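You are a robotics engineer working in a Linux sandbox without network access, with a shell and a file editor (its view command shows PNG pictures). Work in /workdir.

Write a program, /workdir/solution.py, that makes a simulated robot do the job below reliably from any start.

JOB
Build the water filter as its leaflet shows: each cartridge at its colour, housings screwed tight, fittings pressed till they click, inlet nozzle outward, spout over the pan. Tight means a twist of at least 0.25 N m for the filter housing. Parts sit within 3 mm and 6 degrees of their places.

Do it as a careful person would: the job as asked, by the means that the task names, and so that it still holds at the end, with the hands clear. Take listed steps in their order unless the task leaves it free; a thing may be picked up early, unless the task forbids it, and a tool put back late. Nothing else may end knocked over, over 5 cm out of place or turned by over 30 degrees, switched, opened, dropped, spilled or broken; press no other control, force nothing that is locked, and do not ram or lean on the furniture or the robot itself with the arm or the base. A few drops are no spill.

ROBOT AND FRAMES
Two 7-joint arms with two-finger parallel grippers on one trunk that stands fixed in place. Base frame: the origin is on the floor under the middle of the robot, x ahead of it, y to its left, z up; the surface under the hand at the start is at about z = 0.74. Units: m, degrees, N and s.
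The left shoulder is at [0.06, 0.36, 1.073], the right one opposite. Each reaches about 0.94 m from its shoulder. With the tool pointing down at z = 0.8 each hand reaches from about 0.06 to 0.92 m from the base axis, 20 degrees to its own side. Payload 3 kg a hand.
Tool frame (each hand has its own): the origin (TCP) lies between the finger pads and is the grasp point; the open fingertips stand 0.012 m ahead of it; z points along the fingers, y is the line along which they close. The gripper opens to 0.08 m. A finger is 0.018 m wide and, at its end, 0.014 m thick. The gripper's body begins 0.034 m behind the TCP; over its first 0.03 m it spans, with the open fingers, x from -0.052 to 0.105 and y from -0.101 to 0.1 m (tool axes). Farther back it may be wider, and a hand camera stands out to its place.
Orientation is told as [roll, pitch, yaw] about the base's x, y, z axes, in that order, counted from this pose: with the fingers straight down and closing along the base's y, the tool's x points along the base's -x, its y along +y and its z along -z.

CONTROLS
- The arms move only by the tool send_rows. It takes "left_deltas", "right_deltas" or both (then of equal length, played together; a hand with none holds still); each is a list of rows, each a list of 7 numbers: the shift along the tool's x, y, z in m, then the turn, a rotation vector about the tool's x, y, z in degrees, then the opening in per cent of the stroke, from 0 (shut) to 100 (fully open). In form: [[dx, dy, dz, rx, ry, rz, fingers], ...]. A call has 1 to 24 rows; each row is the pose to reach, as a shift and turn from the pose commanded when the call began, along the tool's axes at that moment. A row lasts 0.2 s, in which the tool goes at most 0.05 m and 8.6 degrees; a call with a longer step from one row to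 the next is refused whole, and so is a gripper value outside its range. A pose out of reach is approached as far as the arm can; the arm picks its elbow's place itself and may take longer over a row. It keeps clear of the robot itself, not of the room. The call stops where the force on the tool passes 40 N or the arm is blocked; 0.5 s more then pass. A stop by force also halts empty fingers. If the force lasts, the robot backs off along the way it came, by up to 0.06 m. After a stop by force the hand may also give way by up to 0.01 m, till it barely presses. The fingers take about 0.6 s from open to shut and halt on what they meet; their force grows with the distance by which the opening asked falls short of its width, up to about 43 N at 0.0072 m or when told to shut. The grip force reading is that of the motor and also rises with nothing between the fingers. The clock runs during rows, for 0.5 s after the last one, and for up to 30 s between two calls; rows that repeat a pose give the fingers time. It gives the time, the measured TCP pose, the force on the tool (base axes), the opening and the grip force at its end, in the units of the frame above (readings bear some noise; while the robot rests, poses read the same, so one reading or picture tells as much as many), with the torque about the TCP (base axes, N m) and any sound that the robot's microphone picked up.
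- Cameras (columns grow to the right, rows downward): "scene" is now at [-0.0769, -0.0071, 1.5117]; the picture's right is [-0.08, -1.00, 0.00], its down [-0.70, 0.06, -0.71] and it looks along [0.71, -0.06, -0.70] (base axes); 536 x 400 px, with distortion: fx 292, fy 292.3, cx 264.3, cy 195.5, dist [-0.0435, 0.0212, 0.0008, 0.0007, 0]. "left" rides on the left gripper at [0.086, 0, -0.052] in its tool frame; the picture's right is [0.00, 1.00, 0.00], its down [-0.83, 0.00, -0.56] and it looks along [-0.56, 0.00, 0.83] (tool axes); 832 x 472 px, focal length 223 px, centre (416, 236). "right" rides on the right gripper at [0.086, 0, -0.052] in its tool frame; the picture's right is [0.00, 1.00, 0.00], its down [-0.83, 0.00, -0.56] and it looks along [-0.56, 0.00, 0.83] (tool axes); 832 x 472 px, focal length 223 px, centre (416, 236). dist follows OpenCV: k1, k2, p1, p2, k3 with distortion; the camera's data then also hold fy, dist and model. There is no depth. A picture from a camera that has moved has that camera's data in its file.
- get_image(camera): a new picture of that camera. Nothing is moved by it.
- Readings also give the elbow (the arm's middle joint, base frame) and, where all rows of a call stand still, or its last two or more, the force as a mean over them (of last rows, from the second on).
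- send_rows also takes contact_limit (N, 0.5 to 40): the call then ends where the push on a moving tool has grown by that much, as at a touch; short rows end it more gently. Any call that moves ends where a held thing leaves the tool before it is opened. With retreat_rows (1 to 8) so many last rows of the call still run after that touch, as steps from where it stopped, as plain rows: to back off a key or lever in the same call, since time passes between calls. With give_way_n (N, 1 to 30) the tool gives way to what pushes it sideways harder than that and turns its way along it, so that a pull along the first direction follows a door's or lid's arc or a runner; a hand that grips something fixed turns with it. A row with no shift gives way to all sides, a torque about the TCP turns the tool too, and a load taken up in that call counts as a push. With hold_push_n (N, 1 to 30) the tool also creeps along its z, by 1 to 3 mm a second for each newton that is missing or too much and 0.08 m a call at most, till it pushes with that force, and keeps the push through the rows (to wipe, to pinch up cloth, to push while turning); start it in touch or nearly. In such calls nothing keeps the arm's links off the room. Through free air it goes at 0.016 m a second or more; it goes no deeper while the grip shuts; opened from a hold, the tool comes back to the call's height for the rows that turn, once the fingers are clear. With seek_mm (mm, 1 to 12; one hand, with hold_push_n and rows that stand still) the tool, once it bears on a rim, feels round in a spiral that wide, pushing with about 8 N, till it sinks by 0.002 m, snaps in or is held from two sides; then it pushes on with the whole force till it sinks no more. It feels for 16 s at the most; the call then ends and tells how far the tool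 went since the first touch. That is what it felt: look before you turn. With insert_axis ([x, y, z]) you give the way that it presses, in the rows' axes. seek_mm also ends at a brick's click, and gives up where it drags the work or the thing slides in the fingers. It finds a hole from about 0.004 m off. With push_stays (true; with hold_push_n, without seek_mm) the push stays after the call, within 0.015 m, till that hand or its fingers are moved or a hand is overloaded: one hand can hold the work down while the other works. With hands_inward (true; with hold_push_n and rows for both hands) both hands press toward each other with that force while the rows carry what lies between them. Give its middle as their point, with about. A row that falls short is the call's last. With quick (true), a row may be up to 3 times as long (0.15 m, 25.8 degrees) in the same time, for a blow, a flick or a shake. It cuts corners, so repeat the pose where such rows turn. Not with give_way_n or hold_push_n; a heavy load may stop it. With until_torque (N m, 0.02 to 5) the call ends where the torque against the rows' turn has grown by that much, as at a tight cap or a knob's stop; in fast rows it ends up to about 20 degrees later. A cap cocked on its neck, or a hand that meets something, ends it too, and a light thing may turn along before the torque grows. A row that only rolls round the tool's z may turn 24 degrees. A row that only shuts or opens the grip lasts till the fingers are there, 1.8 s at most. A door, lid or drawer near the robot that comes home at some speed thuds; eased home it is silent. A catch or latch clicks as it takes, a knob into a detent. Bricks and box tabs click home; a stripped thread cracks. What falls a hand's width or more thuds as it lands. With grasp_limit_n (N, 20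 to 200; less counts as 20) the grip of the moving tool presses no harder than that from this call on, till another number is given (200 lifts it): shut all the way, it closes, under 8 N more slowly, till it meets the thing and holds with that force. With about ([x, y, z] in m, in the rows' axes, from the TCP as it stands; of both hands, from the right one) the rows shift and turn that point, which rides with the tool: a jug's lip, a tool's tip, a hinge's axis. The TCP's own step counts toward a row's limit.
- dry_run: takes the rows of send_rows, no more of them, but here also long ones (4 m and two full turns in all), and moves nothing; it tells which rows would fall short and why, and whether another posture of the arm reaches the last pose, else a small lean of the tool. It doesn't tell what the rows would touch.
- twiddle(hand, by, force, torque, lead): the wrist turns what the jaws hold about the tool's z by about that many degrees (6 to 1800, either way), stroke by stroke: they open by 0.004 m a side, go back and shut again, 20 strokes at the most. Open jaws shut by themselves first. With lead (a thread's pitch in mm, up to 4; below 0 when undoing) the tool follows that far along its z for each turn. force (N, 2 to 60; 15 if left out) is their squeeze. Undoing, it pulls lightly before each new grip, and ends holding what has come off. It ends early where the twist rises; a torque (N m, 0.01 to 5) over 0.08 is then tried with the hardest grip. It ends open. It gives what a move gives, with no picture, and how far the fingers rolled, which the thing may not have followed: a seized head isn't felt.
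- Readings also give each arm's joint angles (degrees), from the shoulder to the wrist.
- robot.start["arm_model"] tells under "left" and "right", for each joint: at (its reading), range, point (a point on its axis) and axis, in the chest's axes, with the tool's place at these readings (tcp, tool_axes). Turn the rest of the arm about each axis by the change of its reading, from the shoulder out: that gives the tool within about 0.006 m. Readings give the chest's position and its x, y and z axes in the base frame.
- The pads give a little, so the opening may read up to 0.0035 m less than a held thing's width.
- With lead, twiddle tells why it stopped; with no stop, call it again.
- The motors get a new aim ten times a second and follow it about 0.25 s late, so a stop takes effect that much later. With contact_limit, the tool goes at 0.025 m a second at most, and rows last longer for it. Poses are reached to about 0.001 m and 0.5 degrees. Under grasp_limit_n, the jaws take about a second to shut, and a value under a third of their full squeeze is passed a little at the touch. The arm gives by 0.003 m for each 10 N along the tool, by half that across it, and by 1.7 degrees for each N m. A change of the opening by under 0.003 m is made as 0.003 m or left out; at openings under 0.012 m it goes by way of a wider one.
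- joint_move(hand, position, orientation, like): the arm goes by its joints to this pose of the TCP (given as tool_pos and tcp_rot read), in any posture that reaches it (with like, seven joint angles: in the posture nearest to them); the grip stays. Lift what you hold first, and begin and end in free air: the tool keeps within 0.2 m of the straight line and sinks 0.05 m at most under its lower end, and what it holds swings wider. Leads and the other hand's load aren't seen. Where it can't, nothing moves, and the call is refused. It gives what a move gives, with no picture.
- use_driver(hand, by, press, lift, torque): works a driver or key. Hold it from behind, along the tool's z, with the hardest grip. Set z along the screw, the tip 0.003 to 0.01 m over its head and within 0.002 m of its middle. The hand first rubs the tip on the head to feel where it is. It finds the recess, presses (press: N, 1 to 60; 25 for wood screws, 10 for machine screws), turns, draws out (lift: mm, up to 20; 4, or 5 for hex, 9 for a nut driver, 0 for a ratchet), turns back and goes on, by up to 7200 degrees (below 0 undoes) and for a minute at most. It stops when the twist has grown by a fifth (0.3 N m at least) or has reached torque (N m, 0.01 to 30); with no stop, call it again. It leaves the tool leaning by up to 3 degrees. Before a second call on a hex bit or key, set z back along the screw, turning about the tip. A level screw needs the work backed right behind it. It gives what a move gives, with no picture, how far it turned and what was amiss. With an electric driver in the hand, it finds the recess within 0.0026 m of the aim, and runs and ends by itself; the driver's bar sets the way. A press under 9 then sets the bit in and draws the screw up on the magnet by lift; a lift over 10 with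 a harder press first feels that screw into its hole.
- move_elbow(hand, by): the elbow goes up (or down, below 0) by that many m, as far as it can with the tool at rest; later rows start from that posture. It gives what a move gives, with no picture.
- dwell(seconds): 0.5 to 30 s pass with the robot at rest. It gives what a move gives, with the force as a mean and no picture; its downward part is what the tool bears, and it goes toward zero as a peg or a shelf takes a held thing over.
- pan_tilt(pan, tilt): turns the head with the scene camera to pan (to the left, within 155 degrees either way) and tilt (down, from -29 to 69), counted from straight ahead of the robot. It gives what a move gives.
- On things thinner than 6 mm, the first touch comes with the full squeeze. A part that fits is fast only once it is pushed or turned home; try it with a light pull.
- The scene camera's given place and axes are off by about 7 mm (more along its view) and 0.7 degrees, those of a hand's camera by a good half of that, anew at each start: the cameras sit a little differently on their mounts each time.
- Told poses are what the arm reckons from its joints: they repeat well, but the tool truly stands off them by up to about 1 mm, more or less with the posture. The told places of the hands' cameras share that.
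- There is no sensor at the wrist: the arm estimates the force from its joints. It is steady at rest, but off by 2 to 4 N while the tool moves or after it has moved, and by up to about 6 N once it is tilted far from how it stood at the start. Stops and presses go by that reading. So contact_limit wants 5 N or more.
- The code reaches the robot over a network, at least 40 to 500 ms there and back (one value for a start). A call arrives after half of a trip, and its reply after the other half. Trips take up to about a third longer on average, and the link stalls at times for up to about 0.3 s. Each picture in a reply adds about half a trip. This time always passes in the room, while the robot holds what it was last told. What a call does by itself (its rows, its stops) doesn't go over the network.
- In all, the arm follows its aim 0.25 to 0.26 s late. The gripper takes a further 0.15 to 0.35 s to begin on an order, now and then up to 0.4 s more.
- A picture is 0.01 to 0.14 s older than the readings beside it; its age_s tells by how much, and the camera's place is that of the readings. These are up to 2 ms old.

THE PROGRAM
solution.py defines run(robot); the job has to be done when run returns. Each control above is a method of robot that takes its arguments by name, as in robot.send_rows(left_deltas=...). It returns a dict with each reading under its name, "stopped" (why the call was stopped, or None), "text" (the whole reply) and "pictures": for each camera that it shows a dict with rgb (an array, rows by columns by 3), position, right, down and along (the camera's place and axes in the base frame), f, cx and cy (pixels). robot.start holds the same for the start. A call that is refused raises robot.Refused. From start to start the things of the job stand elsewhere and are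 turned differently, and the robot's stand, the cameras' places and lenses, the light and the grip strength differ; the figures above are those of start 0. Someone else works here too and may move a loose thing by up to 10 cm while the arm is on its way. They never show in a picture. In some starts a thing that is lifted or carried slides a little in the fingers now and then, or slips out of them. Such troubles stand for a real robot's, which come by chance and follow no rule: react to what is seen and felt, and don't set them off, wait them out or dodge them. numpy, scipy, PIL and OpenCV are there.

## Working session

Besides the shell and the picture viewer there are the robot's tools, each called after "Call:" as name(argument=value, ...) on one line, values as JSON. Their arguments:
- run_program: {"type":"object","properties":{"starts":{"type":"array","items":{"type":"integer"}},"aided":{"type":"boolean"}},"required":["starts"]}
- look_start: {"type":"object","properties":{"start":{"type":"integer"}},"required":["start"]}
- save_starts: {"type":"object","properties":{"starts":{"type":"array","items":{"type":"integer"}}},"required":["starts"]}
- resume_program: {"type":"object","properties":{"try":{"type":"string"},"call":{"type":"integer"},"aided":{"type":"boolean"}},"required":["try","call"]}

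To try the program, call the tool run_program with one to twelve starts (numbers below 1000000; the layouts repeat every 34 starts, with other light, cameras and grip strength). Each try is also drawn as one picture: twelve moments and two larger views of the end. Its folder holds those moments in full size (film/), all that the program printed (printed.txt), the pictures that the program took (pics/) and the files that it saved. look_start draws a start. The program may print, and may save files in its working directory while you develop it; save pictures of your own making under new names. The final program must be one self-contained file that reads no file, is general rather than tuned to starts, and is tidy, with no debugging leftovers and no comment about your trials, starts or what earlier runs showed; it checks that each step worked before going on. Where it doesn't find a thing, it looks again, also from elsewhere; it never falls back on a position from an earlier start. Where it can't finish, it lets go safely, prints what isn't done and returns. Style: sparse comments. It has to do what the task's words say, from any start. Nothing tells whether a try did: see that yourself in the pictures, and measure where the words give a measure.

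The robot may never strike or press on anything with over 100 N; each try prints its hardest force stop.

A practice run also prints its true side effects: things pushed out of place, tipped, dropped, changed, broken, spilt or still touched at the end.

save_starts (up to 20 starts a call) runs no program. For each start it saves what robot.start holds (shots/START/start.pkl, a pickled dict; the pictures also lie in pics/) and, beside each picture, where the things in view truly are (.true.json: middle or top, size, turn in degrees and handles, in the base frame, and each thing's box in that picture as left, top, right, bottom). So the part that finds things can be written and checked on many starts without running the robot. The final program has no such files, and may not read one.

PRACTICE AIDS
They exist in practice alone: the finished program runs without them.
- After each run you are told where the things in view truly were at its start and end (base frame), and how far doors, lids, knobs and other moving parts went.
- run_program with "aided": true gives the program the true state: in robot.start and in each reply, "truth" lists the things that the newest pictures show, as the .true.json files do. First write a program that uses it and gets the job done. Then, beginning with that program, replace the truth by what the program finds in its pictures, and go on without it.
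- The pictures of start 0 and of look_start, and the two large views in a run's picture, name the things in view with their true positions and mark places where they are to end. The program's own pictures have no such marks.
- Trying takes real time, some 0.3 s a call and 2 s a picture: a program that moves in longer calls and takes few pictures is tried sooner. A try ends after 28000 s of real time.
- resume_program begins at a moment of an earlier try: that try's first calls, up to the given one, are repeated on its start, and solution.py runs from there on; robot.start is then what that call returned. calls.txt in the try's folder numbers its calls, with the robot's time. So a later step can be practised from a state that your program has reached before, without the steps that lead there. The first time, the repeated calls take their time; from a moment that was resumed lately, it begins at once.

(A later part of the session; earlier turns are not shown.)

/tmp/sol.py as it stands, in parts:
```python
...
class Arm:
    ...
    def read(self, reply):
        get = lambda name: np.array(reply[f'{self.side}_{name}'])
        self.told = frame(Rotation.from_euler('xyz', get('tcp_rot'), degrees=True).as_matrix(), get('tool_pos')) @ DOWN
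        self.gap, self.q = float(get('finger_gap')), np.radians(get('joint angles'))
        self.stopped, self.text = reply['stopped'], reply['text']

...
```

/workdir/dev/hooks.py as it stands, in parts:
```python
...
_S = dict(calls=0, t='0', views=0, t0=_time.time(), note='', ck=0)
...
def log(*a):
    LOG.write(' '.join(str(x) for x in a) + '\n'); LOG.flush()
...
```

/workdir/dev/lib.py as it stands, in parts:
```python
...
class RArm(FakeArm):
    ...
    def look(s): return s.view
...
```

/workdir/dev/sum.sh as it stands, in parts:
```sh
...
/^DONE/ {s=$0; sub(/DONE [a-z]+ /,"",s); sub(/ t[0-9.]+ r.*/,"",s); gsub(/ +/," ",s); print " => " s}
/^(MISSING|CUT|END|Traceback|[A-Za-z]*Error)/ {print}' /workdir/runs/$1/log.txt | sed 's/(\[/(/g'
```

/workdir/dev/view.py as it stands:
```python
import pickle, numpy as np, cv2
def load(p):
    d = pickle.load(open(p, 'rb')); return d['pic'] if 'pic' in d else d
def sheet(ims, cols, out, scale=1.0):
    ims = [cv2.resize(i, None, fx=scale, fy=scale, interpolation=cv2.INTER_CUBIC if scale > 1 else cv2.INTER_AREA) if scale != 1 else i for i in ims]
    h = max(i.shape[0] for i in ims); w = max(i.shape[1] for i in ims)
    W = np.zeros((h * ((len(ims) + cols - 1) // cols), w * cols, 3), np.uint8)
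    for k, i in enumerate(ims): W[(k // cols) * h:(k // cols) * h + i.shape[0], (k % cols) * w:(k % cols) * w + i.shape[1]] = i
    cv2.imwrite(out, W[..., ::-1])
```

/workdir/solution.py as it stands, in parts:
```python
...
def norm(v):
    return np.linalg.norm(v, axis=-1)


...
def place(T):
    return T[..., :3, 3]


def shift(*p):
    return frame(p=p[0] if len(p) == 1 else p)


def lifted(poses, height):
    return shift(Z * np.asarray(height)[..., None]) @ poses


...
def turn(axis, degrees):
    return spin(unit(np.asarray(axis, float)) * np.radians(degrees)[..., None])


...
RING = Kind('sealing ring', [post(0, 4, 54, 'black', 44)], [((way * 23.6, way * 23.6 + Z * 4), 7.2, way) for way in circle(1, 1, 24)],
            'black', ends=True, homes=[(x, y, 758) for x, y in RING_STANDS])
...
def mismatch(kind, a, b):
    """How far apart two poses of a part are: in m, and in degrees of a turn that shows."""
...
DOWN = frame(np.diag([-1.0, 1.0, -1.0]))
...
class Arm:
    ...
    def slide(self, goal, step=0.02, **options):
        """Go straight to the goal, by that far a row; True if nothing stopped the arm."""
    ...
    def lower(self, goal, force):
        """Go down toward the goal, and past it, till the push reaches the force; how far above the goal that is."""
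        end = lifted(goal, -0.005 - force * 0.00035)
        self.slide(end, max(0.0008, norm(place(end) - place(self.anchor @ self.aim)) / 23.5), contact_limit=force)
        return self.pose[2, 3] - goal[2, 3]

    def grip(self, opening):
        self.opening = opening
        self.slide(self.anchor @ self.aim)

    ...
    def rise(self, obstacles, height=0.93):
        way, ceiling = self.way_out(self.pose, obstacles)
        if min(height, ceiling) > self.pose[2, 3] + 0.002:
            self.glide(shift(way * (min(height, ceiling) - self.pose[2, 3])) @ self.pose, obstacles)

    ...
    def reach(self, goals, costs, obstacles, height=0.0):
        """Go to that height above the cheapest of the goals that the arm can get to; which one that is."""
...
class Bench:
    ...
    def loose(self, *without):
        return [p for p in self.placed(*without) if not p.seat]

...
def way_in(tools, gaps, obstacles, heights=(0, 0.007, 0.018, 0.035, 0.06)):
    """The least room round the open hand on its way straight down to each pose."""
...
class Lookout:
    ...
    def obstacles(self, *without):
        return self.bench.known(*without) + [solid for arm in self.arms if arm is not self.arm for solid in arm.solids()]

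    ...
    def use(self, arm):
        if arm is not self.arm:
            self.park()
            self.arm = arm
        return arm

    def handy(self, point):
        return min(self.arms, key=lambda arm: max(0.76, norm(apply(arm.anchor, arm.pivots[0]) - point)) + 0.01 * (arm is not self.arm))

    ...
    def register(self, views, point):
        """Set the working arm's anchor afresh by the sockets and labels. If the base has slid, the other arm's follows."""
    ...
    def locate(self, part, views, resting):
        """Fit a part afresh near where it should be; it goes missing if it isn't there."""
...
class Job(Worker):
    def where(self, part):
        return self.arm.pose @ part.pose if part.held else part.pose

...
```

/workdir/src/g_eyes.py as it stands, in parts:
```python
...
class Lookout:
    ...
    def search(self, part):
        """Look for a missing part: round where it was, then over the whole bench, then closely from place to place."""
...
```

```bash
cd /workdir; for s in 0 8; do echo "--- $s"; awk '/^== sealing ring/{f=1} /^== drip grid/{f=0} f' runs/022_start$s/log.txt | grep -v "joint\|dwell\|audit\|plan \|register" | grep -A12 "LOCATE.*ring.*" | cut -c1-175 | head -60; done
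```

```text
--- 0
  LOCATE v[103, 104] sealing ring (49.8 -364.5 760.0) -> (48.0 -366.0 762.4) tilt 1 turn 0.7 q 0.68 e 0.58 f 0.74 s 2.7 lead 1.00
    c697 1122.3 r send_  p=(31.7 -349.6 815.2) F=[2.0, 1.0, -0.0] gap=22.7 
    c698 1123.3 r send_  p=(32.0 -349.5 779.4) F=[2.0, -1.0, 0.0] gap=22.7 
    c699 1126.8 r send_ {'contact_limit': 5} p=(31.7 -349.5 773.3) F=[1.0, -1.0, -1.0] gap=22.7 ! ['stopped in row 14 (right hand): touch']
   lower 5 N -> -2.1 clicks 3 xy [ 0.2 -0.3]
    c700 1128.0 r send_  p=(31.4 -349.3 773.3) F=[1.0, -1.0, 0.0] gap=0.0 
    c701 1129.2 r send_  p=(31.3 -349.3 773.3) F=[1.0, -1.0, -0.0] gap=23.0 
 TROUBLE the fingers have missed the sealing ring
 RECOVER sealing ring [c701 t1129.2 r900 u213]
    c702 1130.3 r send_ {'contact_limit': 9} p=(30.8 -349.6 776.4) F=[1.0, -0.0, -1.0] gap=23.0 
    c703 1132.5 r send_  p=(31.8 -349.9 929.5) F=[1.0, -0.0, -1.0] gap=23.0 
== sealing ring (40.0 125.0 781.5) [c703 t1132.5 r901 u213]
 TAKE direct sealing ring 5.7 r w7+16 lean 1 tcp (-22.8 6.1 12.0) [c703 t1132.5 r910 u221]
--
  LOCATE v[105, 106] sealing ring (48.0 -366.0 762.4) -> (48.1 -367.0 762.0) tilt 0 turn 0.7 q 0.66 e 0.56 f 0.71 s 2.6 lead 1.00
    c712 1148.8 r send_  p=(25.3 -361.1 814.0) F=[1.0, -0.0, 0.0] gap=23.0 
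    c713 1149.8 r send_  p=(25.1 -360.9 778.4) F=[1.0, 1.0, -1.0] gap=23.0 
    c714 1152.4 r send_ {'contact_limit': 5} p=(25.3 -361.0 773.4) F=[2.0, 1.0, -0.0] gap=23.0 ! ['stopped in row 10 (right hand): touch']
   lower 5 N -> -0.6 clicks 3 xy [ 0.  -0.2]
    c715 1153.6 r send_  p=(25.3 -361.0 773.3) F=[2.0, 1.0, -0.0] gap=5.1 
    c716 1154.9 r send_ {'contact_limit': 10} p=(25.0 -361.1 781.1) F=[1.0, 0.0, -0.0] gap=5.1 
    c717 1156.0 r send_  p=(25.1 -361.2 812.6) F=[1.0, 1.0, -1.0] gap=4.9 
  INHAND v107 (-0.3 -23.6 11.2) d [ 1.6 -0.6 -1.2] r [0.6 0.9 0. ] #15 q 0.55 e 0.46 f 0.34 s 1.0 lead 1.00
 INSERT sealing ring [c719 t1157.0 r922 u222]
    c720 1160.0 r send_  p=(24.8 -360.6 939.4) F=[1.0, -1.0, -1.0] gap=4.9 
    c722 1165.1 r send_  p=(16.5 120.1 829.0) F=[2.0, -0.0, -0.0] gap=5.1 
  carried to (40.0 125.0 809.5) tilt 0 lean 1 [c722 t1165.1 r928 u222]
--
  LOCATE v[109, 110] sealing ring (40.0 125.0 784.5) -> (39.9 125.3 788.3) tilt 12 turn 12.4 q 0.68 e 0.58 f 0.81 s 2.5 lead 1.00
== sealing ring (40.0 125.0 781.5) [c739 t1190.7 r944 u224]
 PRESS sealing ring [c739 t1190.7 r944 u224]
    c740 1192.3 l send_  p=(123.2 210.3 958.0) F=[1.0, 1.0, -0.0] gap=45.8 
    c744 1196.2 l send_  p=(40.4 124.5 816.9) F=[1.0, 1.0, 0.0] gap=45.8 
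    c745 1197.5 l send_ {'contact_limit': 9} p=(40.0 124.7 806.4) F=[1.0, 1.0, 1.0] gap=45.8 
    c746 1198.3 l send_  p=(39.9 124.7 806.1) F=[1.0, 1.0, 1.0] gap=45.8 
    c747 1203.0 l send_ {'contact_limit': 10} p=(40.5 125.2 795.7) F=[1.0, 0.0, 1.0] gap=45.8 ! ['stopped in row 21 (left hand): touch']
   lower 10 N -> 0.2 clicks 3 xy [0.5 0.2]
    c748 1203.8 l send_  p=(40.5 125.1 795.7) F=[0.0, 0.0, 1.0] gap=45.8 
    c749 1204.8 l send_  p=(39.1 125.3 824.9) F=[2.0, 1.0, -1.0] gap=45.8 
    c752 1207.5 l send_  p=(38.6 125.2 859.5) F=[3.0, 2.0, -1.0] gap=45.8 
  LOCATE v[112, 113] sealing ring (39.9 125.3 788.3) -> (40.1 124.8 783.1) tilt 1 turn 11.5 q 0.73 e 0.63 f 0.85 s 1.6 lead 1.00
== sealing ring (40.0 125.0 781.5) [c756 t1212.2 r957 u225]
DONE sealing ring off [ 0.1 -0.2  1.6] turn 1.3 [c756 t1212.2 r957 u225]
== sealing ring (40.0 40.0 781.5) [c756 t1212.2 r957 u225]
 TAKE direct sealing ring 6.8 r w7+16 lean 0 tcp (-11.8 -20.4 13.0) [c756 t1212.2 r968 u230]
    c757 1219.7 l send_  p=(67.7 82.5 930.1) F=[1.0, -1.0, -1.0] gap=45.8 
    c760 1226.3 r send_  p=(-378.4 -254.7 1150.9) F=[0.0, 0.0, -1.0] gap=23.1 
    c765 1234.6 r send_  p=(-57.0 229.1 813.1) F=[1.0, -0.0, 0.0] gap=23.1 
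  LOCATE v[114, 115] sealing ring (-45.3 249.4 760.0) -> (-44.1 249.3 762.5) tilt 1 turn 0.6 q 0.67 e 0.57 f 0.80 s 2.7 lead 1.00
    c768 1236.9 r send_  p=(-55.8 228.6 815.1) F=[1.0, -1.0, -0.0] gap=23.1 
    c769 1237.7 r send_  p=(-56.1 228.8 811.6) F=[1.0, -0.0, -0.0] gap=23.1 
    c770 1240.5 r send_ {'contact_limit': 9} p=(-55.9 229.0 778.9) F=[1.0, 0.0, -0.0] gap=23.1 
    c771 1243.5 r send_ {'contact_limit': 5} p=(-55.6 229.3 773.2) F=[1.0, 1.0, 0.0] gap=23.0 ! ['stopped in row 12 (right hand): touch']
   lower 5 N -> -2.2 clicks 3 xy [0.4 0.4]
    c772 1244.7 r send_  p=(-56.1 229.2 773.2) F=[0.0, 1.0, 0.0] gap=4.2 
    c773 1246.3 r send_ {'contact_limit': 10} p=(-56.3 229.4 780.4) F=[0.0, 1.0, -0.0] gap=4.2 
    c774 1248.9 r send_ {'contact_limit': 9} p=(-56.6 228.9 808.7) F=[2.0, 0.0, 0.0] gap=4.2 
    c775 1249.7 r send_  p=(-56.7 229.2 812.0) F=[2.0, 0.0, 0.0] gap=4.2 
  INHAND v116 (0.4 -23.6 10.8) d [0. 0. 0.] r [0. 0. 0.] #0 q 0.33 e 0.23 f 0.49 s 1.0 lead 1.00
 INSERT sealing ring [c777 t1250.7 r984 u232]
--- 8
  LOCATE v[105, 106] sealing ring (-45.3 340.1 760.0) -> (-46.3 341.1 762.5) tilt 1 turn 0.9 q 0.64 e 0.54 f 0.80 s 2.7 lead 1.00
    c688 1239.3 l send_  p=(-58.1 320.6 815.3) F=[1.0, -0.0, 1.0] gap=22.9 
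    c689 1240.3 l send_  p=(-57.9 320.6 803.6) F=[1.0, -1.0, 1.0] gap=22.9 
    c690 1242.7 l send_ {'contact_limit': 9} p=(-57.6 320.4 779.8) F=[-1.0, 0.0, -0.0] gap=22.9 
    c691 1245.8 l send_ {'contact_limit': 5} p=(-57.9 320.5 773.3) F=[1.0, -1.0, 1.0] gap=22.9 ! ['stopped in row 12 (left hand): touch']
   lower 5 N -> -2.3 clicks 1 xy [ 0.  -0.2]
    c692 1247.2 l send_  p=(-57.8 320.6 773.3) F=[1.0, -1.0, 1.0] gap=4.3 
    c693 1249.0 l send_ {'contact_limit': 10} p=(-58.4 320.7 781.7) F=[-1.0, -1.0, 1.0] gap=4.3 
    c694 1250.8 l send_ {'contact_limit': 9} p=(-58.4 320.7 795.8) F=[-0.0, -1.0, -2.0] gap=4.3 
    c695 1251.7 l send_  p=(-58.3 320.7 814.0) F=[0.0, -1.0, -1.0] gap=4.3 
  INHAND v107 (0.2 23.6 10.9) d [ 0.7  0.4 -0.1] r [-0.2 -0.9  0. ] #0 q 0.57 e 0.49 f 0.31 s 1.0 lead 1.00
 INSERT sealing ring [c697 t1253.0 r917 u216]
    c698 1255.7 l send_  p=(-58.6 321.0 880.2) F=[0.0, 0.0, -1.0] gap=4.3 
--
  LOCATE v[109, 110] sealing ring (40.0 125.0 784.5) -> (39.5 126.1 789.7) tilt 10 turn 10.0 q 0.44 e 0.34 f 0.90 s 2.8 lead 1.00
== sealing ring (40.0 125.0 781.5) [c713 t1277.3 r934 u218]
 PRESS sealing ring [c713 t1277.3 r934 u218]
    c714 1279.9 l send_  p=(90.6 36.6 872.0) F=[0.0, -3.0, -1.0] gap=45.6 
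    c718 1284.5 l send_  p=(40.2 124.3 819.3) F=[-1.0, -1.0, 0.0] gap=45.6 
    c719 1286.1 l send_ {'contact_limit': 9} p=(40.2 125.1 808.0) F=[-0.0, -0.0, 0.0] gap=45.6 
    c720 1287.1 l send_  p=(40.2 125.1 808.1) F=[-0.0, -0.0, 0.0] gap=45.6 
    c721 1292.0 l send_ {'contact_limit': 10} p=(40.1 125.2 796.3) F=[0.0, -1.0, 1.0] gap=45.6 ! ['stopped in row 20 (left hand): touch']
   lower 10 N -> 0.8 clicks 1 xy [0.1 0.2]
    c722 1292.9 l send_  p=(40.2 125.1 796.4) F=[0.0, -2.0, 1.0] gap=45.6 
    c723 1294.1 l send_  p=(40.0 124.9 825.2) F=[1.0, 0.0, 0.0] gap=45.6 
  LOCATE v[112, 113] sealing ring (39.5 126.1 789.7) -> (40.9 125.0 783.7) tilt 3 turn 7.1 q 0.71 e 0.61 f 0.94 s 1.8 lead 1.00
== sealing ring (40.0 125.0 781.5) [c728 t1299.8 r948 u219]
DONE sealing ring off [0.9 0.  2.2] turn 3.3 [c728 t1299.8 r948 u219]
== sealing ring (40.0 40.0 781.5) [c728 t1299.8 r948 u219]
 TAKE direct sealing ring 6.8 r w7+16 lean 0 tcp (-16.7 16.7 13.0) [c728 t1299.8 r956 u224]
    c729 1307.2 l send_  p=(-24.1 81.8 930.6) F=[1.0, -1.0, 0.0] gap=45.6 
    c733 1315.4 r send_  p=(-327.0 -305.5 1150.9) F=[1.0, -1.0, -2.0] gap=23.6 
    c738 1323.7 r send_  p=(33.8 -348.0 813.4) F=[1.0, 1.0, -0.0] gap=23.6 
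  LOCATE v[114, 115] sealing ring (50.1 -365.0 760.0) -> (49.9 -365.6 762.3) tilt 0 turn 0.4 q 0.66 e 0.56 f 0.75 s 2.7 lead 1.00
    c741 1326.7 r send_  p=(33.1 -349.3 815.5) F=[2.0, 0.0, -2.0] gap=23.6 
    c742 1327.9 r send_  p=(33.4 -349.2 779.8) F=[0.0, -0.0, 1.0] gap=23.6 
    c743 1330.8 r send_ {'contact_limit': 5} p=(33.7 -349.0 773.3) F=[1.0, 0.0, 0.0] gap=23.6 ! ['stopped in row 11 (right hand): touch']
   lower 5 N -> -2.1 clicks 5 xy [ 0.5 -0.1]
    c744 1332.2 r send_  p=(33.7 -349.0 773.2) F=[1.0, 0.0, -0.0] gap=5.0 
    c745 1333.7 r send_ {'contact_limit': 10} p=(33.4 -348.6 780.7) F=[2.0, -0.0, -1.0] gap=5.0 
    c746 1335.0 r send_  p=(33.0 -348.7 812.4) F=[0.0, -0.0, -2.0] gap=5.0 
  INHAND v116 (0.3 -23.6 10.8) d [ 0.8 -0.5 -0.6] r [ 0.5 -0.6 -0. ] #0 q 0.54 e 0.44 f 0.49 s 1.0 lead 1.00
 INSERT sealing ring [c748 t1336.2 r971 u225]
    c749 1338.4 r send_  p=(32.7 -348.2 839.2) F=[2.0, 1.0, -1.0] gap=5.0 
 TROUBLE the part slipped out of the fingers
 RECOVER sealing ring [c750 t1340.4 r973 u226]
--
  LOCATE v[117, 118] sealing ring (-44.9 249.6 760.0) -> (-44.4 251.1 762.7) tilt 2 turn 1.7 q 0.66 e 0.56 f 0.74 s 2.7 lead 1.00
    c762 1363.0 l send_  p=(-61.3 267.9 816.4) F=[1.0, 0.0, -0.0] gap=23.6 
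    c763 1364.0 l send_  p=(-61.7 267.4 805.5) F=[0.0, -1.0, 3.0] gap=23.6 
    c764 1366.5 l send_ {'contact_limit': 9} p=(-61.1 267.1 780.1) F=[-0.0, -2.0, 2.0] gap=23.6 
    c765 1370.1 l send_ {'contact_limit': 5} p=(-61.2 267.4 773.4) F=[1.0, -2.0, 1.0] gap=23.6 ! ['stopped in row 14 (left hand): touch']
   lower 5 N -> -2.5 clicks 1 xy [-0.  -0.1]
    c766 1371.5 l send_  p=(-61.2 267.4 773.4) F=[1.0, -2.0, 0.0] gap=5.0 
    c767 1373.3 l send_ {'contact_limit': 10} p=(-61.1 267.1 781.8) F=[1.0, -0.0, -2.0] gap=5.0 
    c768 1375.5 l send_ {'contact_limit': 9} p=(-61.4 267.3 799.1) F=[0.0, -1.0, 0.0] gap=5.0 
    c769 1376.4 l send_  p=(-60.8 267.4 813.2) F=[1.0, -2.0, -1.0] gap=5.0 
  INHAND v119 (0.4 23.6 10.7) d [ 0.3 -0.   2.6] r [-0.  -0.9  0. ] #5 q 0.43 e 0.35 f 0.30 s 1.0 lead 1.00
 INSERT sealing ring [c771 t1377.7 r996 u230]
    c772 1380.0 l send_  p=(-60.5 267.2 840.0) F=[0.0, -1.0, -1.0] gap=5.0 
```

```bash
cd /workdir; cat > dev/rings.py <<'E'
import re,glob,sys,numpy as np
H=np.array([(-45,340),(-45,250),(50,-365)])
for f in sorted(glob.glob(f'/workdir/runs/{sys.argv[1]}*/log.txt')):
    L=open(f).read().split('\n')
    for i,l in enumerate(L):
        if l.startswith(' TAKE') and 'ring' in l:
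            out='';p=None;res='?'
            for j in range(i+1,len(L)):
                m=L[j]
                if m.startswith('=='): break
                if 'lower 5 N' in m and p is None:
                    p=np.array(re.search(r'p=\((.*?)\)',L[j-1]).group(1).split(),float); g=re.search(r'gap=(\S+)',L[j+1]).group(1)
                    d=p[:2]-H; k=np.argmin(np.hypot(*d.T)); out+=f' home{k} r={np.hypot(*d[k]):.1f} az={np.degrees(np.arctan2(d[k,1],d[k,0])):.0f} z={p[2]} gap={g}'
                elif 'lower' in m: out+=' L'+m.split()[4]
                if 'INHAND' in m: out+=' IH'+re.search(r'd (\[.*?\])',m).group(1).replace('  ',' ')
                if 'TROUBLE' in m: out+=' !'+m[13:40]+' '+L[j-1].split()[3]
                if 'LOCATE' in m and p is not None: out+=' ->'+m.split('->')[1][:30]
            print(f.split('/')[-2][-7:], l.split()[5], out)
E
python dev/rings.py 02; python - <<'E'
import json,glob
for f in glob.glob('/workdir/shots/0/pics/*scene*.true.json'):
    d=json.load(open(f)); d=d if isinstance(d,list) else d.get('things',d)
    print([x for x in d if 'ring' in str(x)][:1])
E
```

```text
start14 l  home1 r=24.2 az=-139 z=773.3 gap=5.2 IH[0.7 0.5 0.8] IH[ 0.2 0.2 -0.1] L12.3 -> (40.8 126.1 784.0) tilt 1 tur
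start14 r  home2 r=23.6 az=137 z=773.1 gap=5.2 IH[ 0.8 -0.6 0. ] IH[ 0. -0.2 0.1] L11.9 -> (40.7 39.4 784.0) tilt 1 turn
start14 l  home0 r=25.2 az=-124 z=773.1 gap=4.4 IH[ 0.3 0.2 -0.4] IH[0. 0. 0.] L12.7 -> (39.4 -44.6 782.3) tilt 1 tur
_start5 l  home1 r=24.5 az=-59 z=772.8 gap=4.3 IH[-0.1 -0.6 -1.4] L1.1 -> (-161.4 239.1 742.0) tilt 0 t
_start0 r  home2 r=24.0 az=140 z=773.3 gap=0.0 !fingers have missed the sea send_
_start0 r  home2 r=25.0 az=171 z=773.4 gap=5.1 IH[ 1.6 -0.6 -1.2] IH[ 0.1 -0.1 -0. ] L12.6 -> (39.9 125.3 788.3) tilt 12 tu
_start0 r  home1 r=23.3 az=-117 z=773.2 gap=4.2 IH[0. 0. 0.] IH[-0.8 0.1 -1.3] L14.8 -> (40.7 40.2 784.1) tilt 1 turn
_start0 l  home0 r=23.5 az=125 z=772.5 gap=4.6 IH[ 0.8 -0.1 1.1] L-0.3 -> (-161.0 118.5 742.0) tilt 0 t
_start0 r  home1 r=196.2 az=-135 z=753.0 gap=4.6 IH[ 2. -1. -3.2] IH[-0.6 -0. -1.5] L16.9 -> (39.9 -45.1 788.8) tilt 10 tu
_start1 l  home0 r=22.9 az=42 z=772.4 gap=0.0 !fingers have missed the sea send_
_start1 l  home1 r=24.0 az=-132 z=772.3 gap=5.2 IH[ 2.5 0.6 -0.7] !part slipped out of the fin joint
_start1 l  home0 r=23.3 az=67 z=772.6 gap=0.0 !fingers have missed the sea send_
_start1 l  home0 r=26.0 az=-81 z=772.3 gap=5.2 IH[ 0.6 0.7 -0.6] IH[0.2 0.1 0. ] L15.2 -> (40.1 123.6 795.4) tilt 1 tur
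_start1 r  home2 r=23.3 az=138 z=773.4 gap=5.2 IH[ 1.1 -0.7 -2.9] IH[ 0. -0.1 0.1] !part slipped out of the fin send_
[{'name': 'sealing ring', 'centre': [0.633, 0.235, 0.76], 'size': [0.054, 0.054, 0.004], 'yaw': -90.0, 'tilt': 0, 'foot_top_z': [0.758, 0.762], 'box': [172, 204, 188, 217]}]Traceback (most recent call last):
  File "/workdir/dev/rings.py", line 12, in <module>
    p=np.array(re.search(r'p=\((.*?)\)',L[j-1]).group(1).split(),float); g=re.search(r'gap=(\S+)',L[j+1]).group(1)
                                                                           ^^^^^^^^^^^^^^^^^^^^^^^^^^^^^^^^^^^^
AttributeError: 'NoneType' object has no attribute 'group'
```

```bash
cd /workdir; cat > dev/e9.py <<'E'

def _exp(job):
    import random
    rnd = random.Random(int(abs(job.arms[0].anchor[0, 3]) * 1e6))
    for home in RING.homes:
        ring = next((p for p in job.bench.loose() if p.kind is RING and norm(place(p.pose) - place(home)) < 0.006), None)
        if not ring: continue
        ring.pose = home
        arm = job.use(job.handy(place(home)))
        combos = [(t, f) for t in (0, 12, 22) for f in (200, 20)]; rnd.shuffle(combos)
        for theta, limit in combos:
            try:
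                arm.rise(job.obstacles(), 0.83); arm.grip(0.014)
                dr = rnd.choice((-1, 0, 1)); azs = np.arange(0, 360, 15)
                tools = shift(*place(home)[:2], 0.76) @ turn(Z, azs) @ shift(0, (24 + dr) / 1e3, 0) @ turn(X, -theta) @ shift(0, 0, 0.012) @ DOWN
                tools = np.vstack([tools, tools @ turn(Z, 180)]); azs = np.r_[azs, azs] + 90
                room = way_in(lifted(tools, 0.004), np.full(len(tools), 0.014), job.obstacles(ring))
                k = arm.reach(tools, np.where(room > 0.002, np.array([rnd.random() for _ in tools]) * 2, np.inf), job.obstacles(), 0.03)
                job.register([arm.look()], place(home))
                arm.slide(lifted(tools[k], 0.005), 0.005); h = arm.lower(tools[k], 5)
                arm.opening = 0; arm.slide(arm.anchor @ arm.aim, grasp_limit_n=limit); g0 = arm.gap; F = _S['reply'][arm.side + '_contact_force']
                at = arm.pose; arm.slide(lifted(at, 0.008), 0.002); g1 = arm.gap
                arm.slide(lifted(at, 0.04)); v = arm.look(); g2 = arm.gap
                for _ in range(2):
                    arm.slide(lifted(at, 0.12), 0.045); arm.slide(lifted(at, 0.04), 0.045)
                g3 = arm.gap; arm.look()
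                arm.slide(lifted(at, 0.008), 0.01); arm.lower(at, 5); arm.opening = 0.014; arm.slide(arm.anchor @ arm.aim, grasp_limit_n=200); arm.slide(lifted(at, 0.04))
                log(f'EXP th {theta} lim {limit} dr {dr} az {azs[k] % 360} h {h * 1e3:.1f} F {np.round(F)} gaps {g0 * 1e3:.1f} {g1 * 1e3:.1f} {g2 * 1e3:.1f} {g3 * 1e3:.1f} v{v.n}')
                arm.grip(0.05); job.locate(ring, [arm.look()], True)
                if np.any(np.array(mismatch(RING, ring.pose, home)) > (0.003, 5)): log('EXP ring off'); break
                ring.pose = home
            except Trouble as e:
                log('EXP trouble', e); break
Job.build = _exp
E
cat src/[a-z]_*.py dev/hooks.py dev/e9.py > solution.py; dev/py - <<'E'
from lib import *
T=shift(0,0,0.76)@shift(0,0.024,0)@turn(X,-20)@shift(0,0,0.012)@DOWN
print(T[:3,1],T[:3,2])
E
```

```text
[ 0.     0.94  -0.342] [ 0.    -0.342 -0.94 ]
```

Call:
run_program(starts=[0,2,3,4,14,8])

```text
start 0: the program ran to its end; ended at 573 s after 436 calls; force stops 0; side effects: none; picture: runs/023_start0/film.png
truly, at the start (base frame, m): sealing ring middle [0.633, 0.235, 0.76], turned -90.0 degrees; sediment cartridge middle [0.695, 0.223, 0.796], turned -84.0 degrees; sealing ring middle [0.633, 0.145, 0.76], turned -90.0 degrees; carbon cartridge middle [0.694, 0.144, 0.796], turned 2.0 degrees; sealing ring middle [0.728, -0.47, 0.76], turned -90.0 degrees; mineral cartridge middle [0.685, 0.294, 0.796], turned -90.0 degrees; inlet sieve middle [0.677, -0.45, 0.762], turned -178.0 degrees; drip pan middle [0.604, -0.427, 0.758], turned 17.0 degrees; drip grid middle [0.53, -0.245, 0.752], turned -112.0 degrees; spout collar middle [0.813, -0.435, 0.762], turned -90.0 degrees; filter housing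 middle [0.767, 0.296, 0.776], turned 18.0 degrees; filter housing middle [0.85, 0.171, 0.775], turned 0.0 degrees; filter housing middle [0.815, 0.084, 0.809], turned -90.0 degrees; link tube middle [0.846, -0.185, 0.756], turned -69.0 degrees; link tube middle [0.864, -0.242, 0.752], turned 165.0 degrees; inlet elbow middle [0.861, -0.385, 0.762], turned 30.0 degrees
truly, at the end (base frame, m): sealing ring middle [0.634, 0.235, 0.76], turned -90.0 degrees; sediment cartridge middle [0.695, 0.223, 0.796], turned -84.0 degrees; sealing ring middle [0.634, 0.146, 0.76], turned -90.0 degrees; carbon cartridge middle [0.694, 0.144, 0.796], turned 2.0 degrees; sealing ring middle [0.727, -0.47, 0.76], turned -90.0 degrees; mineral cartridge middle [0.685, 0.294, 0.796], turned -90.0 degrees; inlet sieve middle [0.677, -0.45, 0.762], turned -178.0 degrees; drip pan middle [0.604, -0.427, 0.758], turned 17.0 degrees; drip grid middle [0.53, -0.245, 0.752], turned -112.0 degrees; spout collar middle [0.813, -0.435, 0.762], turned -90.0 degrees; filter housing middle [0.767, 0.296, 0.777], turned 121.0 degrees; filter housing middle [0.85, 0.171, 0.775], turned 0.0 degrees; filter housing middle [0.815, 0.084, 0.809], turned -90.0 degrees; link tube middle [0.846, -0.186, 0.756], turned -69.0 degrees; link tube middle [0.864, -0.242, 0.752], turned 165.0 degrees; inlet elbow middle [0.861, -0.386, 0.762], turned 31.0 degrees
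Not fitted: link tube, link tube, inlet sieve, flush stopper, tap valve, inlet elbow, spout collar, tap knob, drip pan, sealing ring, sealing ring, sealing ring, drip grid, sediment cartridge, carbon cartridge, mineral cartridge, filter housing, filter housing, filter housing, spout

start 2: the program ran to its end; ended at 716 s after 505 calls; force stops 0; side effects: none; picture: runs/023_start2/film.png
truly, at the start (base frame, m): sealing ring middle [0.583, 0.335, 0.76], turned -90.0 degrees; sediment cartridge middle [0.702, 0.284, 0.796], turned -152.0 degrees; sealing ring middle [0.583, 0.245, 0.76], turned -90.0 degrees; carbon cartridge middle [0.699, 0.22, 0.796], turned 44.0 degrees; sealing ring middle [0.678, -0.37, 0.76], turned -90.0 degrees; mineral cartridge middle [0.668, 0.36, 0.796], turned -90.0 degrees; inlet sieve middle [0.802, -0.405, 0.762], turned -179.0 degrees; drip pan middle [0.577, -0.283, 0.758], turned 116.0 degrees; drip grid middle [0.556, -0.374, 0.761], turned 26.0 degrees; spout collar middle [0.763, -0.335, 0.762], turned -90.0 degrees; filter housing middle [0.783, 0.371, 0.775], turned 0.0 degrees; filter housing middle [0.765, 0.272, 0.809], turned -90.0 degrees; filter housing middle [0.79, 0.166, 0.775], turned 0.0 degrees; link tube middle [0.811, 0.024, 0.753], turned -166.0 degrees; link tube middle [0.837, 0.07, 0.747], turned -159.0 degrees; inlet elbow middle [0.716, -0.282, 0.76], turned -17.0 degrees
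truly, at the end (base frame, m): sealing ring middle [0.584, 0.336, 0.76], turned -89.0 degrees; sediment cartridge middle [0.703, 0.283, 0.796], turned -152.0 degrees; sealing ring middle [0.583, 0.243, 0.76], turned -87.0 degrees; carbon cartridge middle [0.699, 0.219, 0.796], turned 44.0 degrees; sealing ring middle [0.677, -0.369, 0.76], turned -86.0 degrees; mineral cartridge middle [0.669, 0.359, 0.796], turned -90.0 degrees; inlet sieve middle [0.802, -0.405, 0.762], turned -179.0 degrees; drip pan middle [0.577, -0.283, 0.758], turned 116.0 degrees; drip grid middle [0.556, -0.374, 0.761], turned 26.0 degrees; spout collar middle [0.763, -0.336, 0.762], turned -90.0 degrees; filter housing middle [0.783, 0.37, 0.775], turned 0.0 degrees; filter housing middle [0.766, 0.271, 0.809], turned -90.0 degrees; filter housing middle [0.79, 0.166, 0.775], turned 0.0 degrees; link tube middle [0.812, 0.023, 0.753], turned -166.0 degrees; link tube middle [0.837, 0.07, 0.747], turned -159.0 degrees; inlet elbow middle [0.716, -0.283, 0.76], turned -17.0 degrees
Not fitted: link tube, link tube, inlet sieve, flush stopper, tap valve, inlet elbow, spout collar, tap knob, drip pan, sealing ring, sealing ring, sealing ring, drip grid, sediment cartridge, carbon cartridge, mineral cartridge, filter housing, filter housing, filter housing, spout

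start 3: the program ran to its end; ended at 746 s after 511 calls; force stops 0; side effects: none; picture: runs/023_start3/film.png
truly, at the start (base frame, m): sealing ring middle [0.583, 0.335, 0.76], turned -90.0 degrees; sediment cartridge middle [0.678, 0.279, 0.796], turned 88.0 degrees; sealing ring middle [0.583, 0.245, 0.76], turned -90.0 degrees; carbon cartridge middle [0.668, 0.224, 0.796], turned -90.0 degrees; sealing ring middle [0.678, -0.37, 0.76], turned -90.0 degrees; mineral cartridge middle [0.668, 0.36, 0.796], turned -90.0 degrees; inlet sieve middle [0.735, -0.272, 0.762], turned -149.0 degrees; drip pan middle [0.437, -0.148, 0.749], turned 105.0 degrees; drip grid middle [0.531, -0.348, 0.757], turned 180.0 degrees; spout collar middle [0.763, -0.335, 0.762], turned -90.0 degrees; filter housing middle [0.734, 0.38, 0.775], turned 90.0 degrees; filter housing middle [0.759, 0.255, 0.776], turned 0.0 degrees; filter housing middle [0.765, 0.184, 0.809], turned -90.0 degrees; link tube middle [0.833, 0.034, 0.747], turned -103.0 degrees; link tube middle [0.747, 0.003, 0.756], turned 103.0 degrees; inlet elbow middle [0.819, -0.393, 0.754], turned -7.0 degrees
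truly, at the end (base frame, m): sealing ring middle [0.583, 0.334, 0.76], turned -87.0 degrees; sediment cartridge middle [0.678, 0.279, 0.796], turned 88.0 degrees; sealing ring middle [0.582, 0.245, 0.76], turned -86.0 degrees; carbon cartridge middle [0.668, 0.224, 0.796], turned -90.0 degrees; sealing ring middle [0.678, -0.37, 0.76], turned -89.0 degrees; mineral cartridge middle [0.668, 0.36, 0.796], turned -90.0 degrees; inlet sieve middle [0.735, -0.272, 0.762], turned -149.0 degrees; drip pan middle [0.437, -0.148, 0.749], turned 105.0 degrees; drip grid middle [0.531, -0.348, 0.757], turned 180.0 degrees; spout collar middle [0.763, -0.335, 0.762], turned -90.0 degrees; filter housing middle [0.734, 0.38, 0.775], turned 90.0 degrees; filter housing middle [0.759, 0.255, 0.776], turned 0.0 degrees; filter housing middle [0.765, 0.184, 0.809], turned -90.0 degrees; link tube middle [0.833, 0.034, 0.747], turned -103.0 degrees; link tube middle [0.747, 0.003, 0.756], turned 103.0 degrees; inlet elbow middle [0.819, -0.393, 0.754], turned -8.0 degrees
Not fitted: link tube, link tube, inlet sieve, flush stopper, tap valve, inlet elbow, spout collar, tap knob, drip pan, sealing ring, sealing ring, sealing ring, drip grid, sediment cartridge, carbon cartridge, mineral cartridge, filter housing, filter housing, filter housing, spout

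start 4: the program ran to its end; ended at 653 s after 380 calls; force stops 1, the hardest at 40 N; side effects: none; picture: runs/023_start4/film.png
truly, at the start (base frame, m): sealing ring middle [0.583, 0.385, 0.76], turned -90.0 degrees; sediment cartridge middle [0.661, 0.332, 0.796], turned 87.0 degrees; sealing ring middle [0.583, 0.295, 0.76], turned -90.0 degrees; carbon cartridge middle [0.668, 0.274, 0.796], turned -90.0 degrees; sealing ring middle [0.678, -0.32, 0.76], turned -90.0 degrees; mineral cartridge middle [0.668, 0.41, 0.796], turned -90.0 degrees; inlet sieve middle [0.725, -0.354, 0.762], turned 33.0 degrees; drip pan middle [0.614, -0.233, 0.758], turned 25.0 degrees; drip grid middle [0.423, -0.133, 0.752], turned -95.0 degrees; spout collar middle [0.763, -0.285, 0.762], turned -90.0 degrees; filter housing middle [0.777, 0.444, 0.775], turned 90.0 degrees; filter housing middle [0.756, 0.351, 0.776], turned -1.0 degrees; filter housing middle [0.841, 0.215, 0.768], turned -10.0 degrees; link tube middle [0.761, -0.1, 0.756], turned 171.0 degrees; link tube middle [0.751, 0.062, 0.756], turned -117.0 degrees; inlet elbow middle [0.789, -0.226, 0.76], turned -161.0 degrees
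truly, at the end (base frame, m): sealing ring middle [0.584, 0.384, 0.76], turned -101.0 degrees; sediment cartridge middle [0.662, 0.333, 0.796], turned 87.0 degrees; sealing ring middle [0.584, 0.296, 0.76], turned -89.0 degrees; carbon cartridge middle [0.669, 0.275, 0.796], turned -90.0 degrees; sealing ring middle [0.664, -0.319, 0.758], turned 168.0 degrees; mineral cartridge middle [0.669, 0.411, 0.796], turned -90.0 degrees; drip pan middle [0.614, -0.232, 0.758], turned 25.0 degrees; drip grid middle [0.423, -0.133, 0.752], turned -95.0 degrees; spout collar middle [0.763, -0.284, 0.762], turned -90.0 degrees; filter housing middle [0.778, 0.445, 0.775], turned 90.0 degrees; filter housing middle [0.756, 0.352, 0.777], turned 115.0 degrees; filter housing middle [0.841, 0.215, 0.768], turned -10.0 degrees; link tube middle [0.762, -0.1, 0.756], turned 171.0 degrees; link tube middle [0.751, 0.062, 0.756], turned -117.0 degrees; inlet elbow middle [0.789, -0.225, 0.76], turned -161.0 degrees; flush stopper middle [0.826, -0.044, 0.748], turned 126.0 degrees
Not fitted: link tube, link tube, inlet sieve, flush stopper, tap valve, inlet elbow, spout collar, tap knob, drip pan, sealing ring, sealing ring, sealing ring, drip grid, sediment cartridge, carbon cartridge, mineral cartridge, filter housing, filter housing, filter housing, spout

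start 14: the program ran to its end; ended at 557 s after 401 calls; force stops 0; side effects: none; picture: runs/023_start14/film.png
truly, at the start (base frame, m): sealing ring middle [0.583, 0.285, 0.76], turned -90.0 degrees; sediment cartridge middle [0.701, 0.242, 0.796], turned -62.0 degrees; sealing ring middle [0.583, 0.195, 0.76], turned -90.0 degrees; carbon cartridge middle [0.681, 0.17, 0.796], turned 163.0 degrees; sealing ring middle [0.678, -0.42, 0.76], turned -90.0 degrees; mineral cartridge middle [0.717, 0.306, 0.796], turned -113.0 degrees; inlet sieve middle [0.819, -0.322, 0.753], turned 7.0 degrees; drip pan middle [0.512, -0.331, 0.754], turned 134.0 degrees; drip grid middle [0.477, -0.176, 0.752], turned -73.0 degrees; spout collar middle [0.763, -0.385, 0.762], turned -90.0 degrees; filter housing middle [0.788, 0.308, 0.776], turned 0.0 degrees; filter housing middle [0.79, 0.21, 0.775], turned 0.0 degrees; filter housing middle [0.765, 0.134, 0.809], turned -90.0 degrees; link tube middle [0.804, -0.066, 0.754], turned -155.0 degrees; link tube middle [0.822, -0.002, 0.752], turned -162.0 degrees; inlet elbow middle [0.623, -0.272, 0.76], turned 13.0 degrees
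truly, at the end (base frame, m): sealing ring middle [0.58, 0.274, 0.758], turned -87.0 degrees; sediment cartridge middle [0.701, 0.242, 0.796], turned -62.0 degrees; sealing ring middle [0.583, 0.195, 0.76], turned -96.0 degrees; carbon cartridge middle [0.681, 0.17, 0.796], turned 163.0 degrees; sealing ring middle [0.698, -0.415, 0.758], turned -89.0 degrees; mineral cartridge middle [0.717, 0.306, 0.796], turned -113.0 degrees; drip pan middle [0.512, -0.331, 0.754], turned 134.0 degrees; drip grid middle [0.477, -0.176, 0.752], turned -73.0 degrees; spout collar middle [0.763, -0.385, 0.762], turned -90.0 degrees; filter housing middle [0.789, 0.309, 0.777], turned 30.0 degrees; filter housing middle [0.79, 0.21, 0.775], turned 0.0 degrees; filter housing middle [0.765, 0.134, 0.809], turned -90.0 degrees; link tube middle [0.804, -0.066, 0.753], turned -155.0 degrees; link tube middle [0.823, -0.002, 0.752], turned -162.0 degrees; inlet elbow middle [0.623, -0.272, 0.76], turned 13.0 degrees; flush stopper middle [0.833, -0.269, 0.748], turned -135.0 degrees
Not fitted: link tube, link tube, inlet sieve, flush stopper, tap valve, inlet elbow, spout collar, tap knob, drip pan, sealing ring, sealing ring, sealing ring, drip grid, sediment cartridge, carbon cartridge, mineral cartridge, filter housing, filter housing, filter housing, spout

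start 8: the program ran to its end; ended at 779 s after 515 calls; force stops 0; side effects: none; picture: runs/023_start8/film.png
truly, at the start (base frame, m): sealing ring middle [0.583, 0.285, 0.76], turned -90.0 degrees; sediment cartridge middle [0.652, 0.242, 0.796], turned -165.0 degrees; sealing ring middle [0.583, 0.195, 0.76], turned -90.0 degrees; carbon cartridge middle [0.668, 0.174, 0.796], turned -90.0 degrees; sealing ring middle [0.678, -0.42, 0.76], turned -90.0 degrees; mineral cartridge middle [0.659, 0.329, 0.796], turned 134.0 degrees; inlet sieve middle [0.628, -0.454, 0.762], turned -22.0 degrees; drip pan middle [0.519, -0.331, 0.755], turned -127.0 degrees; drip grid middle [0.537, -0.416, 0.757], turned -6.0 degrees; spout collar middle [0.763, -0.385, 0.762], turned -90.0 degrees; filter housing middle [0.788, 0.31, 0.775], turned 0.0 degrees; filter housing middle [0.765, 0.222, 0.809], turned -90.0 degrees; filter housing middle [0.765, 0.134, 0.809], turned -90.0 degrees; link tube middle [0.838, -0.241, 0.747], turned 79.0 degrees; link tube middle [0.741, 0.042, 0.756], turned 54.0 degrees; inlet elbow middle [0.652, -0.333, 0.76], turned -1.0 degrees
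truly, at the end (base frame, m): sealing ring middle [0.584, 0.283, 0.76], turned -89.0 degrees; sediment cartridge middle [0.652, 0.242, 0.796], turned -165.0 degrees; sealing ring middle [0.584, 0.194, 0.76], turned -81.0 degrees; carbon cartridge middle [0.668, 0.174, 0.796], turned -90.0 degrees; sealing ring middle [0.678, -0.42, 0.76], turned -90.0 degrees; mineral cartridge middle [0.659, 0.329, 0.796], turned 134.0 degrees; inlet sieve middle [0.628, -0.454, 0.762], turned -22.0 degrees; drip pan middle [0.519, -0.331, 0.755], turned -127.0 degrees; drip grid middle [0.537, -0.416, 0.757], turned -6.0 degrees; spout collar middle [0.763, -0.385, 0.762], turned -90.0 degrees; filter housing middle [0.789, 0.31, 0.775], turned 0.0 degrees; filter housing middle [0.765, 0.222, 0.809], turned -90.0 degrees; filter housing middle [0.765, 0.134, 0.809], turned -90.0 degrees; link tube middle [0.838, -0.241, 0.747], turned 79.0 degrees; link tube middle [0.741, 0.042, 0.756], turned 54.0 degrees; inlet elbow middle [0.652, -0.332, 0.76], turned -1.0 degrees
Not fitted: link tube, link tube, inlet sieve, flush stopper, tap valve, inlet elbow, spout collar, tap knob, drip pan, sealing ring, sealing ring, sealing ring, drip grid, sediment cartridge, carbon cartridge, mineral cartridge, filter housing, filter housing, filter housing, spout
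```

```bash
cd /workdir; grep -h "^EXP th" runs/023_*/log.txt | awk '{print $3,$5}' >/dev/null; for t in 0 12 22; do for l in 200 20; do echo "th $t lim $l:"; for s in 0 2 3 4 14 8; do grep "^EXP th $t lim $l " runs/023_start$s/log.txt | sed 's/.*dr //; s/ h .*gaps//; s/ az /@/; s/ v[0-9]*//' | awk -v s=$s '{printf " %s:%s[%s %s %s %s]", s,$1,$2,$3,$4,$5}'; done; echo; done; done; grep -H "^EXP [rt][ir]" runs/023_*/log.txt | cut -c6-; grep -B3 -A2 "force.*40\|40 N" runs/023_start4/log.txt | cut -c1-220
```

```text
th 0 lim 200:
 0:1@90[4.2 4.2 4.2 4.2] 0:1@255[5.1 4.9 4.9 4.9] 0:1@150[4.3 4.3 4.3 4.3] 2:1@105[5.1 5.1 5.1 5.1] 2:-1@105[5.1 5.1 5.1 5.1] 2:1@345[5.1 5.1 5.1 5.1] 3:1@60[4.3 4.3 4.3 4.1] 3:0@270[4.3 4.3 4.1 4.1] 3:1@60[4.3 4.3 4.3 4.3] 4:1@105[4.7 4.7 4.7 4.7] 4:-1@240[4.7 4.7 4.7 4.7] 4:1@150[4.3 4.3 4.3 0.0] 14:1@75[5.2 5.2 5.2 4.4] 14:-1@255[5.2 5.2 5.2 5.2] 14:1@0[4.4 4.4 4.4 0.0] 8:-1@105[5.0 5.0 5.0 5.0] 8:-1@255[5.0 5.0 5.0 5.0] 8:0@60[4.3 4.3 4.3 4.3]
th 0 lim 20:
 0:1@90[4.4 4.4 4.4 4.4] 0:0@255[5.3 5.3 5.3 5.3] 0:-1@0[4.4 4.4 4.4 4.4] 2:1@255[5.5 5.5 5.5 5.5] 2:0@90[4.3 4.7 4.7 4.7] 2:0@30[4.7 4.7 4.7 4.7] 3:-1@135[5.5 5.5 5.5 5.5] 3:1@120[4.3 4.3 4.3 4.6] 3:1@15[5.2 5.2 5.2 5.2] 4:0@285[5.3 5.3 5.3 5.3] 4:0@90[4.7 4.7 4.7 4.7] 14:-1@135[5.2 5.2 5.2 5.6] 14:-1@300[4.8 4.8 4.8 4.8] 8:0@105[5.3 5.3 5.3 5.3] 8:-1@300[0.0 0.0 0.0 0.0] 8:0@30[4.3 4.3 4.3 4.3]
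th 12 lim 200:
 0:0@270[4.2 4.2 4.2 4.2] 0:-1@240[4.2 4.2 4.2 4.2] 0:0@345[4.9 4.9 4.9 4.9] 2:0@90[4.3 4.3 4.3 4.3] 2:-1@165[5.1 5.1 5.1 5.1] 2:-1@15[5.1 5.1 5.1 5.1] 3:1@150[4.1 4.1 4.1 4.1] 3:1@210[4.3 4.3 4.3 4.3] 3:0@345[5.2 5.2 5.2 5.2] 4:-1@240[4.7 4.7 4.7 4.7] 4:-1@105[5.0 5.0 5.0 5.0] 14:0@165[4.4 4.4 4.4 4.4] 14:1@195[4.4 4.4 4.4 4.4] 8:1@255[5.0 5.0 5.0 5.0] 8:-1@150[4.3 4.3 4.3 4.3] 8:0@60[4.0 4.0 4.0 4.0]
th 12 lim 20:
 0:0@120[4.3 4.3 4.3 4.3] 0:1@0[4.3 4.3 4.3 4.3] 2:0@240[4.3 4.3 4.3 4.3] 2:1@180[4.3 4.7 4.7 4.7] 2:1@30[4.3 4.3 4.3 4.3] 3:1@75[5.2 5.2 5.2 5.2] 3:0@195[5.2 5.2 5.2 5.2] 3:1@30[4.3 4.3 4.3 4.3] 4:0@135[5.3 5.3 5.3 5.3] 4:1@180[4.7 4.7 4.7 4.7] 14:-1@45[4.4 4.4 4.4 0.0] 14:-1@165[5.2 5.2 5.2 5.2] 8:1@210[4.3 4.3 4.3 4.3] 8:0@105[5.3 5.3 5.3 5.3] 8:0@45[0.0 0.0 0.0 0.0]
th 22 lim 200:
 0:-1@135[4.9 4.9 4.9 4.9] 0:0@105[4.9 4.9 4.9 4.9] 2:1@105[5.1 5.1 5.1 5.1] 2:0@240[4.3 4.3 4.3 4.3] 2:-1@30[4.3 4.3 4.3 4.3] 3:0@165[5.2 4.9 4.9 4.9] 3:-1@165[5.2 4.9 4.9 4.9] 3:1@30[4.3 4.3 4.3 4.3] 4:-1@270[4.7 4.7 4.7 4.7] 4:1@240[4.3 4.3 4.3 4.3] 14:-1@120[5.2 4.8 4.8 4.8] 14:1@135[4.8 4.8 4.8 4.8] 14:-1@135[5.2 5.2 5.2 5.2] 8:0@225[5.0 5.0 5.0 5.0] 8:-1@210[4.7 4.7 4.7 4.7] 8:0@30[4.3 4.3 4.3 4.3]
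th 22 lim 20:
 0:-1@120[4.6 4.6 4.6 4.6] 0:0@345[5.3 5.3 5.3 5.3] 2:1@150[4.7 4.7 4.7 4.7] 2:1@225[5.1 5.1 5.5 5.5] 2:1@120[4.7 4.7 4.7 4.7] 3:1@285[5.2 5.2 5.2 5.2] 3:0@150[4.3 4.6 4.6 4.6] 3:1@150[4.3 4.3 4.6 4.6] 4:0@255[5.0 5.0 5.0 5.0] 4:1@90[4.7 4.7 4.7 4.7] 14:1@240[4.4 4.4 4.4 4.4] 14:1@150[4.4 4.4 4.4 4.4] 8:-1@255[5.3 5.3 5.3 5.3] 8:-1@195[5.0 5.0 5.0 5.0] 8:-1@45[5.0 5.3 5.3 5.3]
023_start0/log.txt:EXP ring off
023_start14/log.txt:EXP ring off
023_start14/log.txt:EXP ring off
023_start4/log.txt:EXP ring off
    c225 398.5 l send_  p=(-51.9 274.7 776.7) F=[0.0, 0.0, -0.0] gap=13.6 
    c226 401.8 l send_ {'contact_limit': 5} p=(-51.5 274.6 770.7) F=[2.0, -0.0, 0.0] gap=13.6 ! ['stopped in row 11 (left hand): touch']
   lower 5 N -> -1.0 clicks 0 xy [ 0.1 -0.1]
    c227 403.3 l send_ {'grasp_limit_n': 200} p=(-51.7 274.9 771.7) F=[2.0, 1.0, 0.0] gap=5.0 ! ['stopped in row 1 (left hand): the force on the tool passed its limit at 40 N (the readings are from after the stop)']
    c228 405.1 l send_  p=(-52.2 274.8 779.9) F=[0.0, 1.0, -2.0] gap=5.0 
    c229 406.6 l send_  p=(-51.5 274.5 811.4) F=[0.0, 1.0, -1.0] gap=5.0 
```

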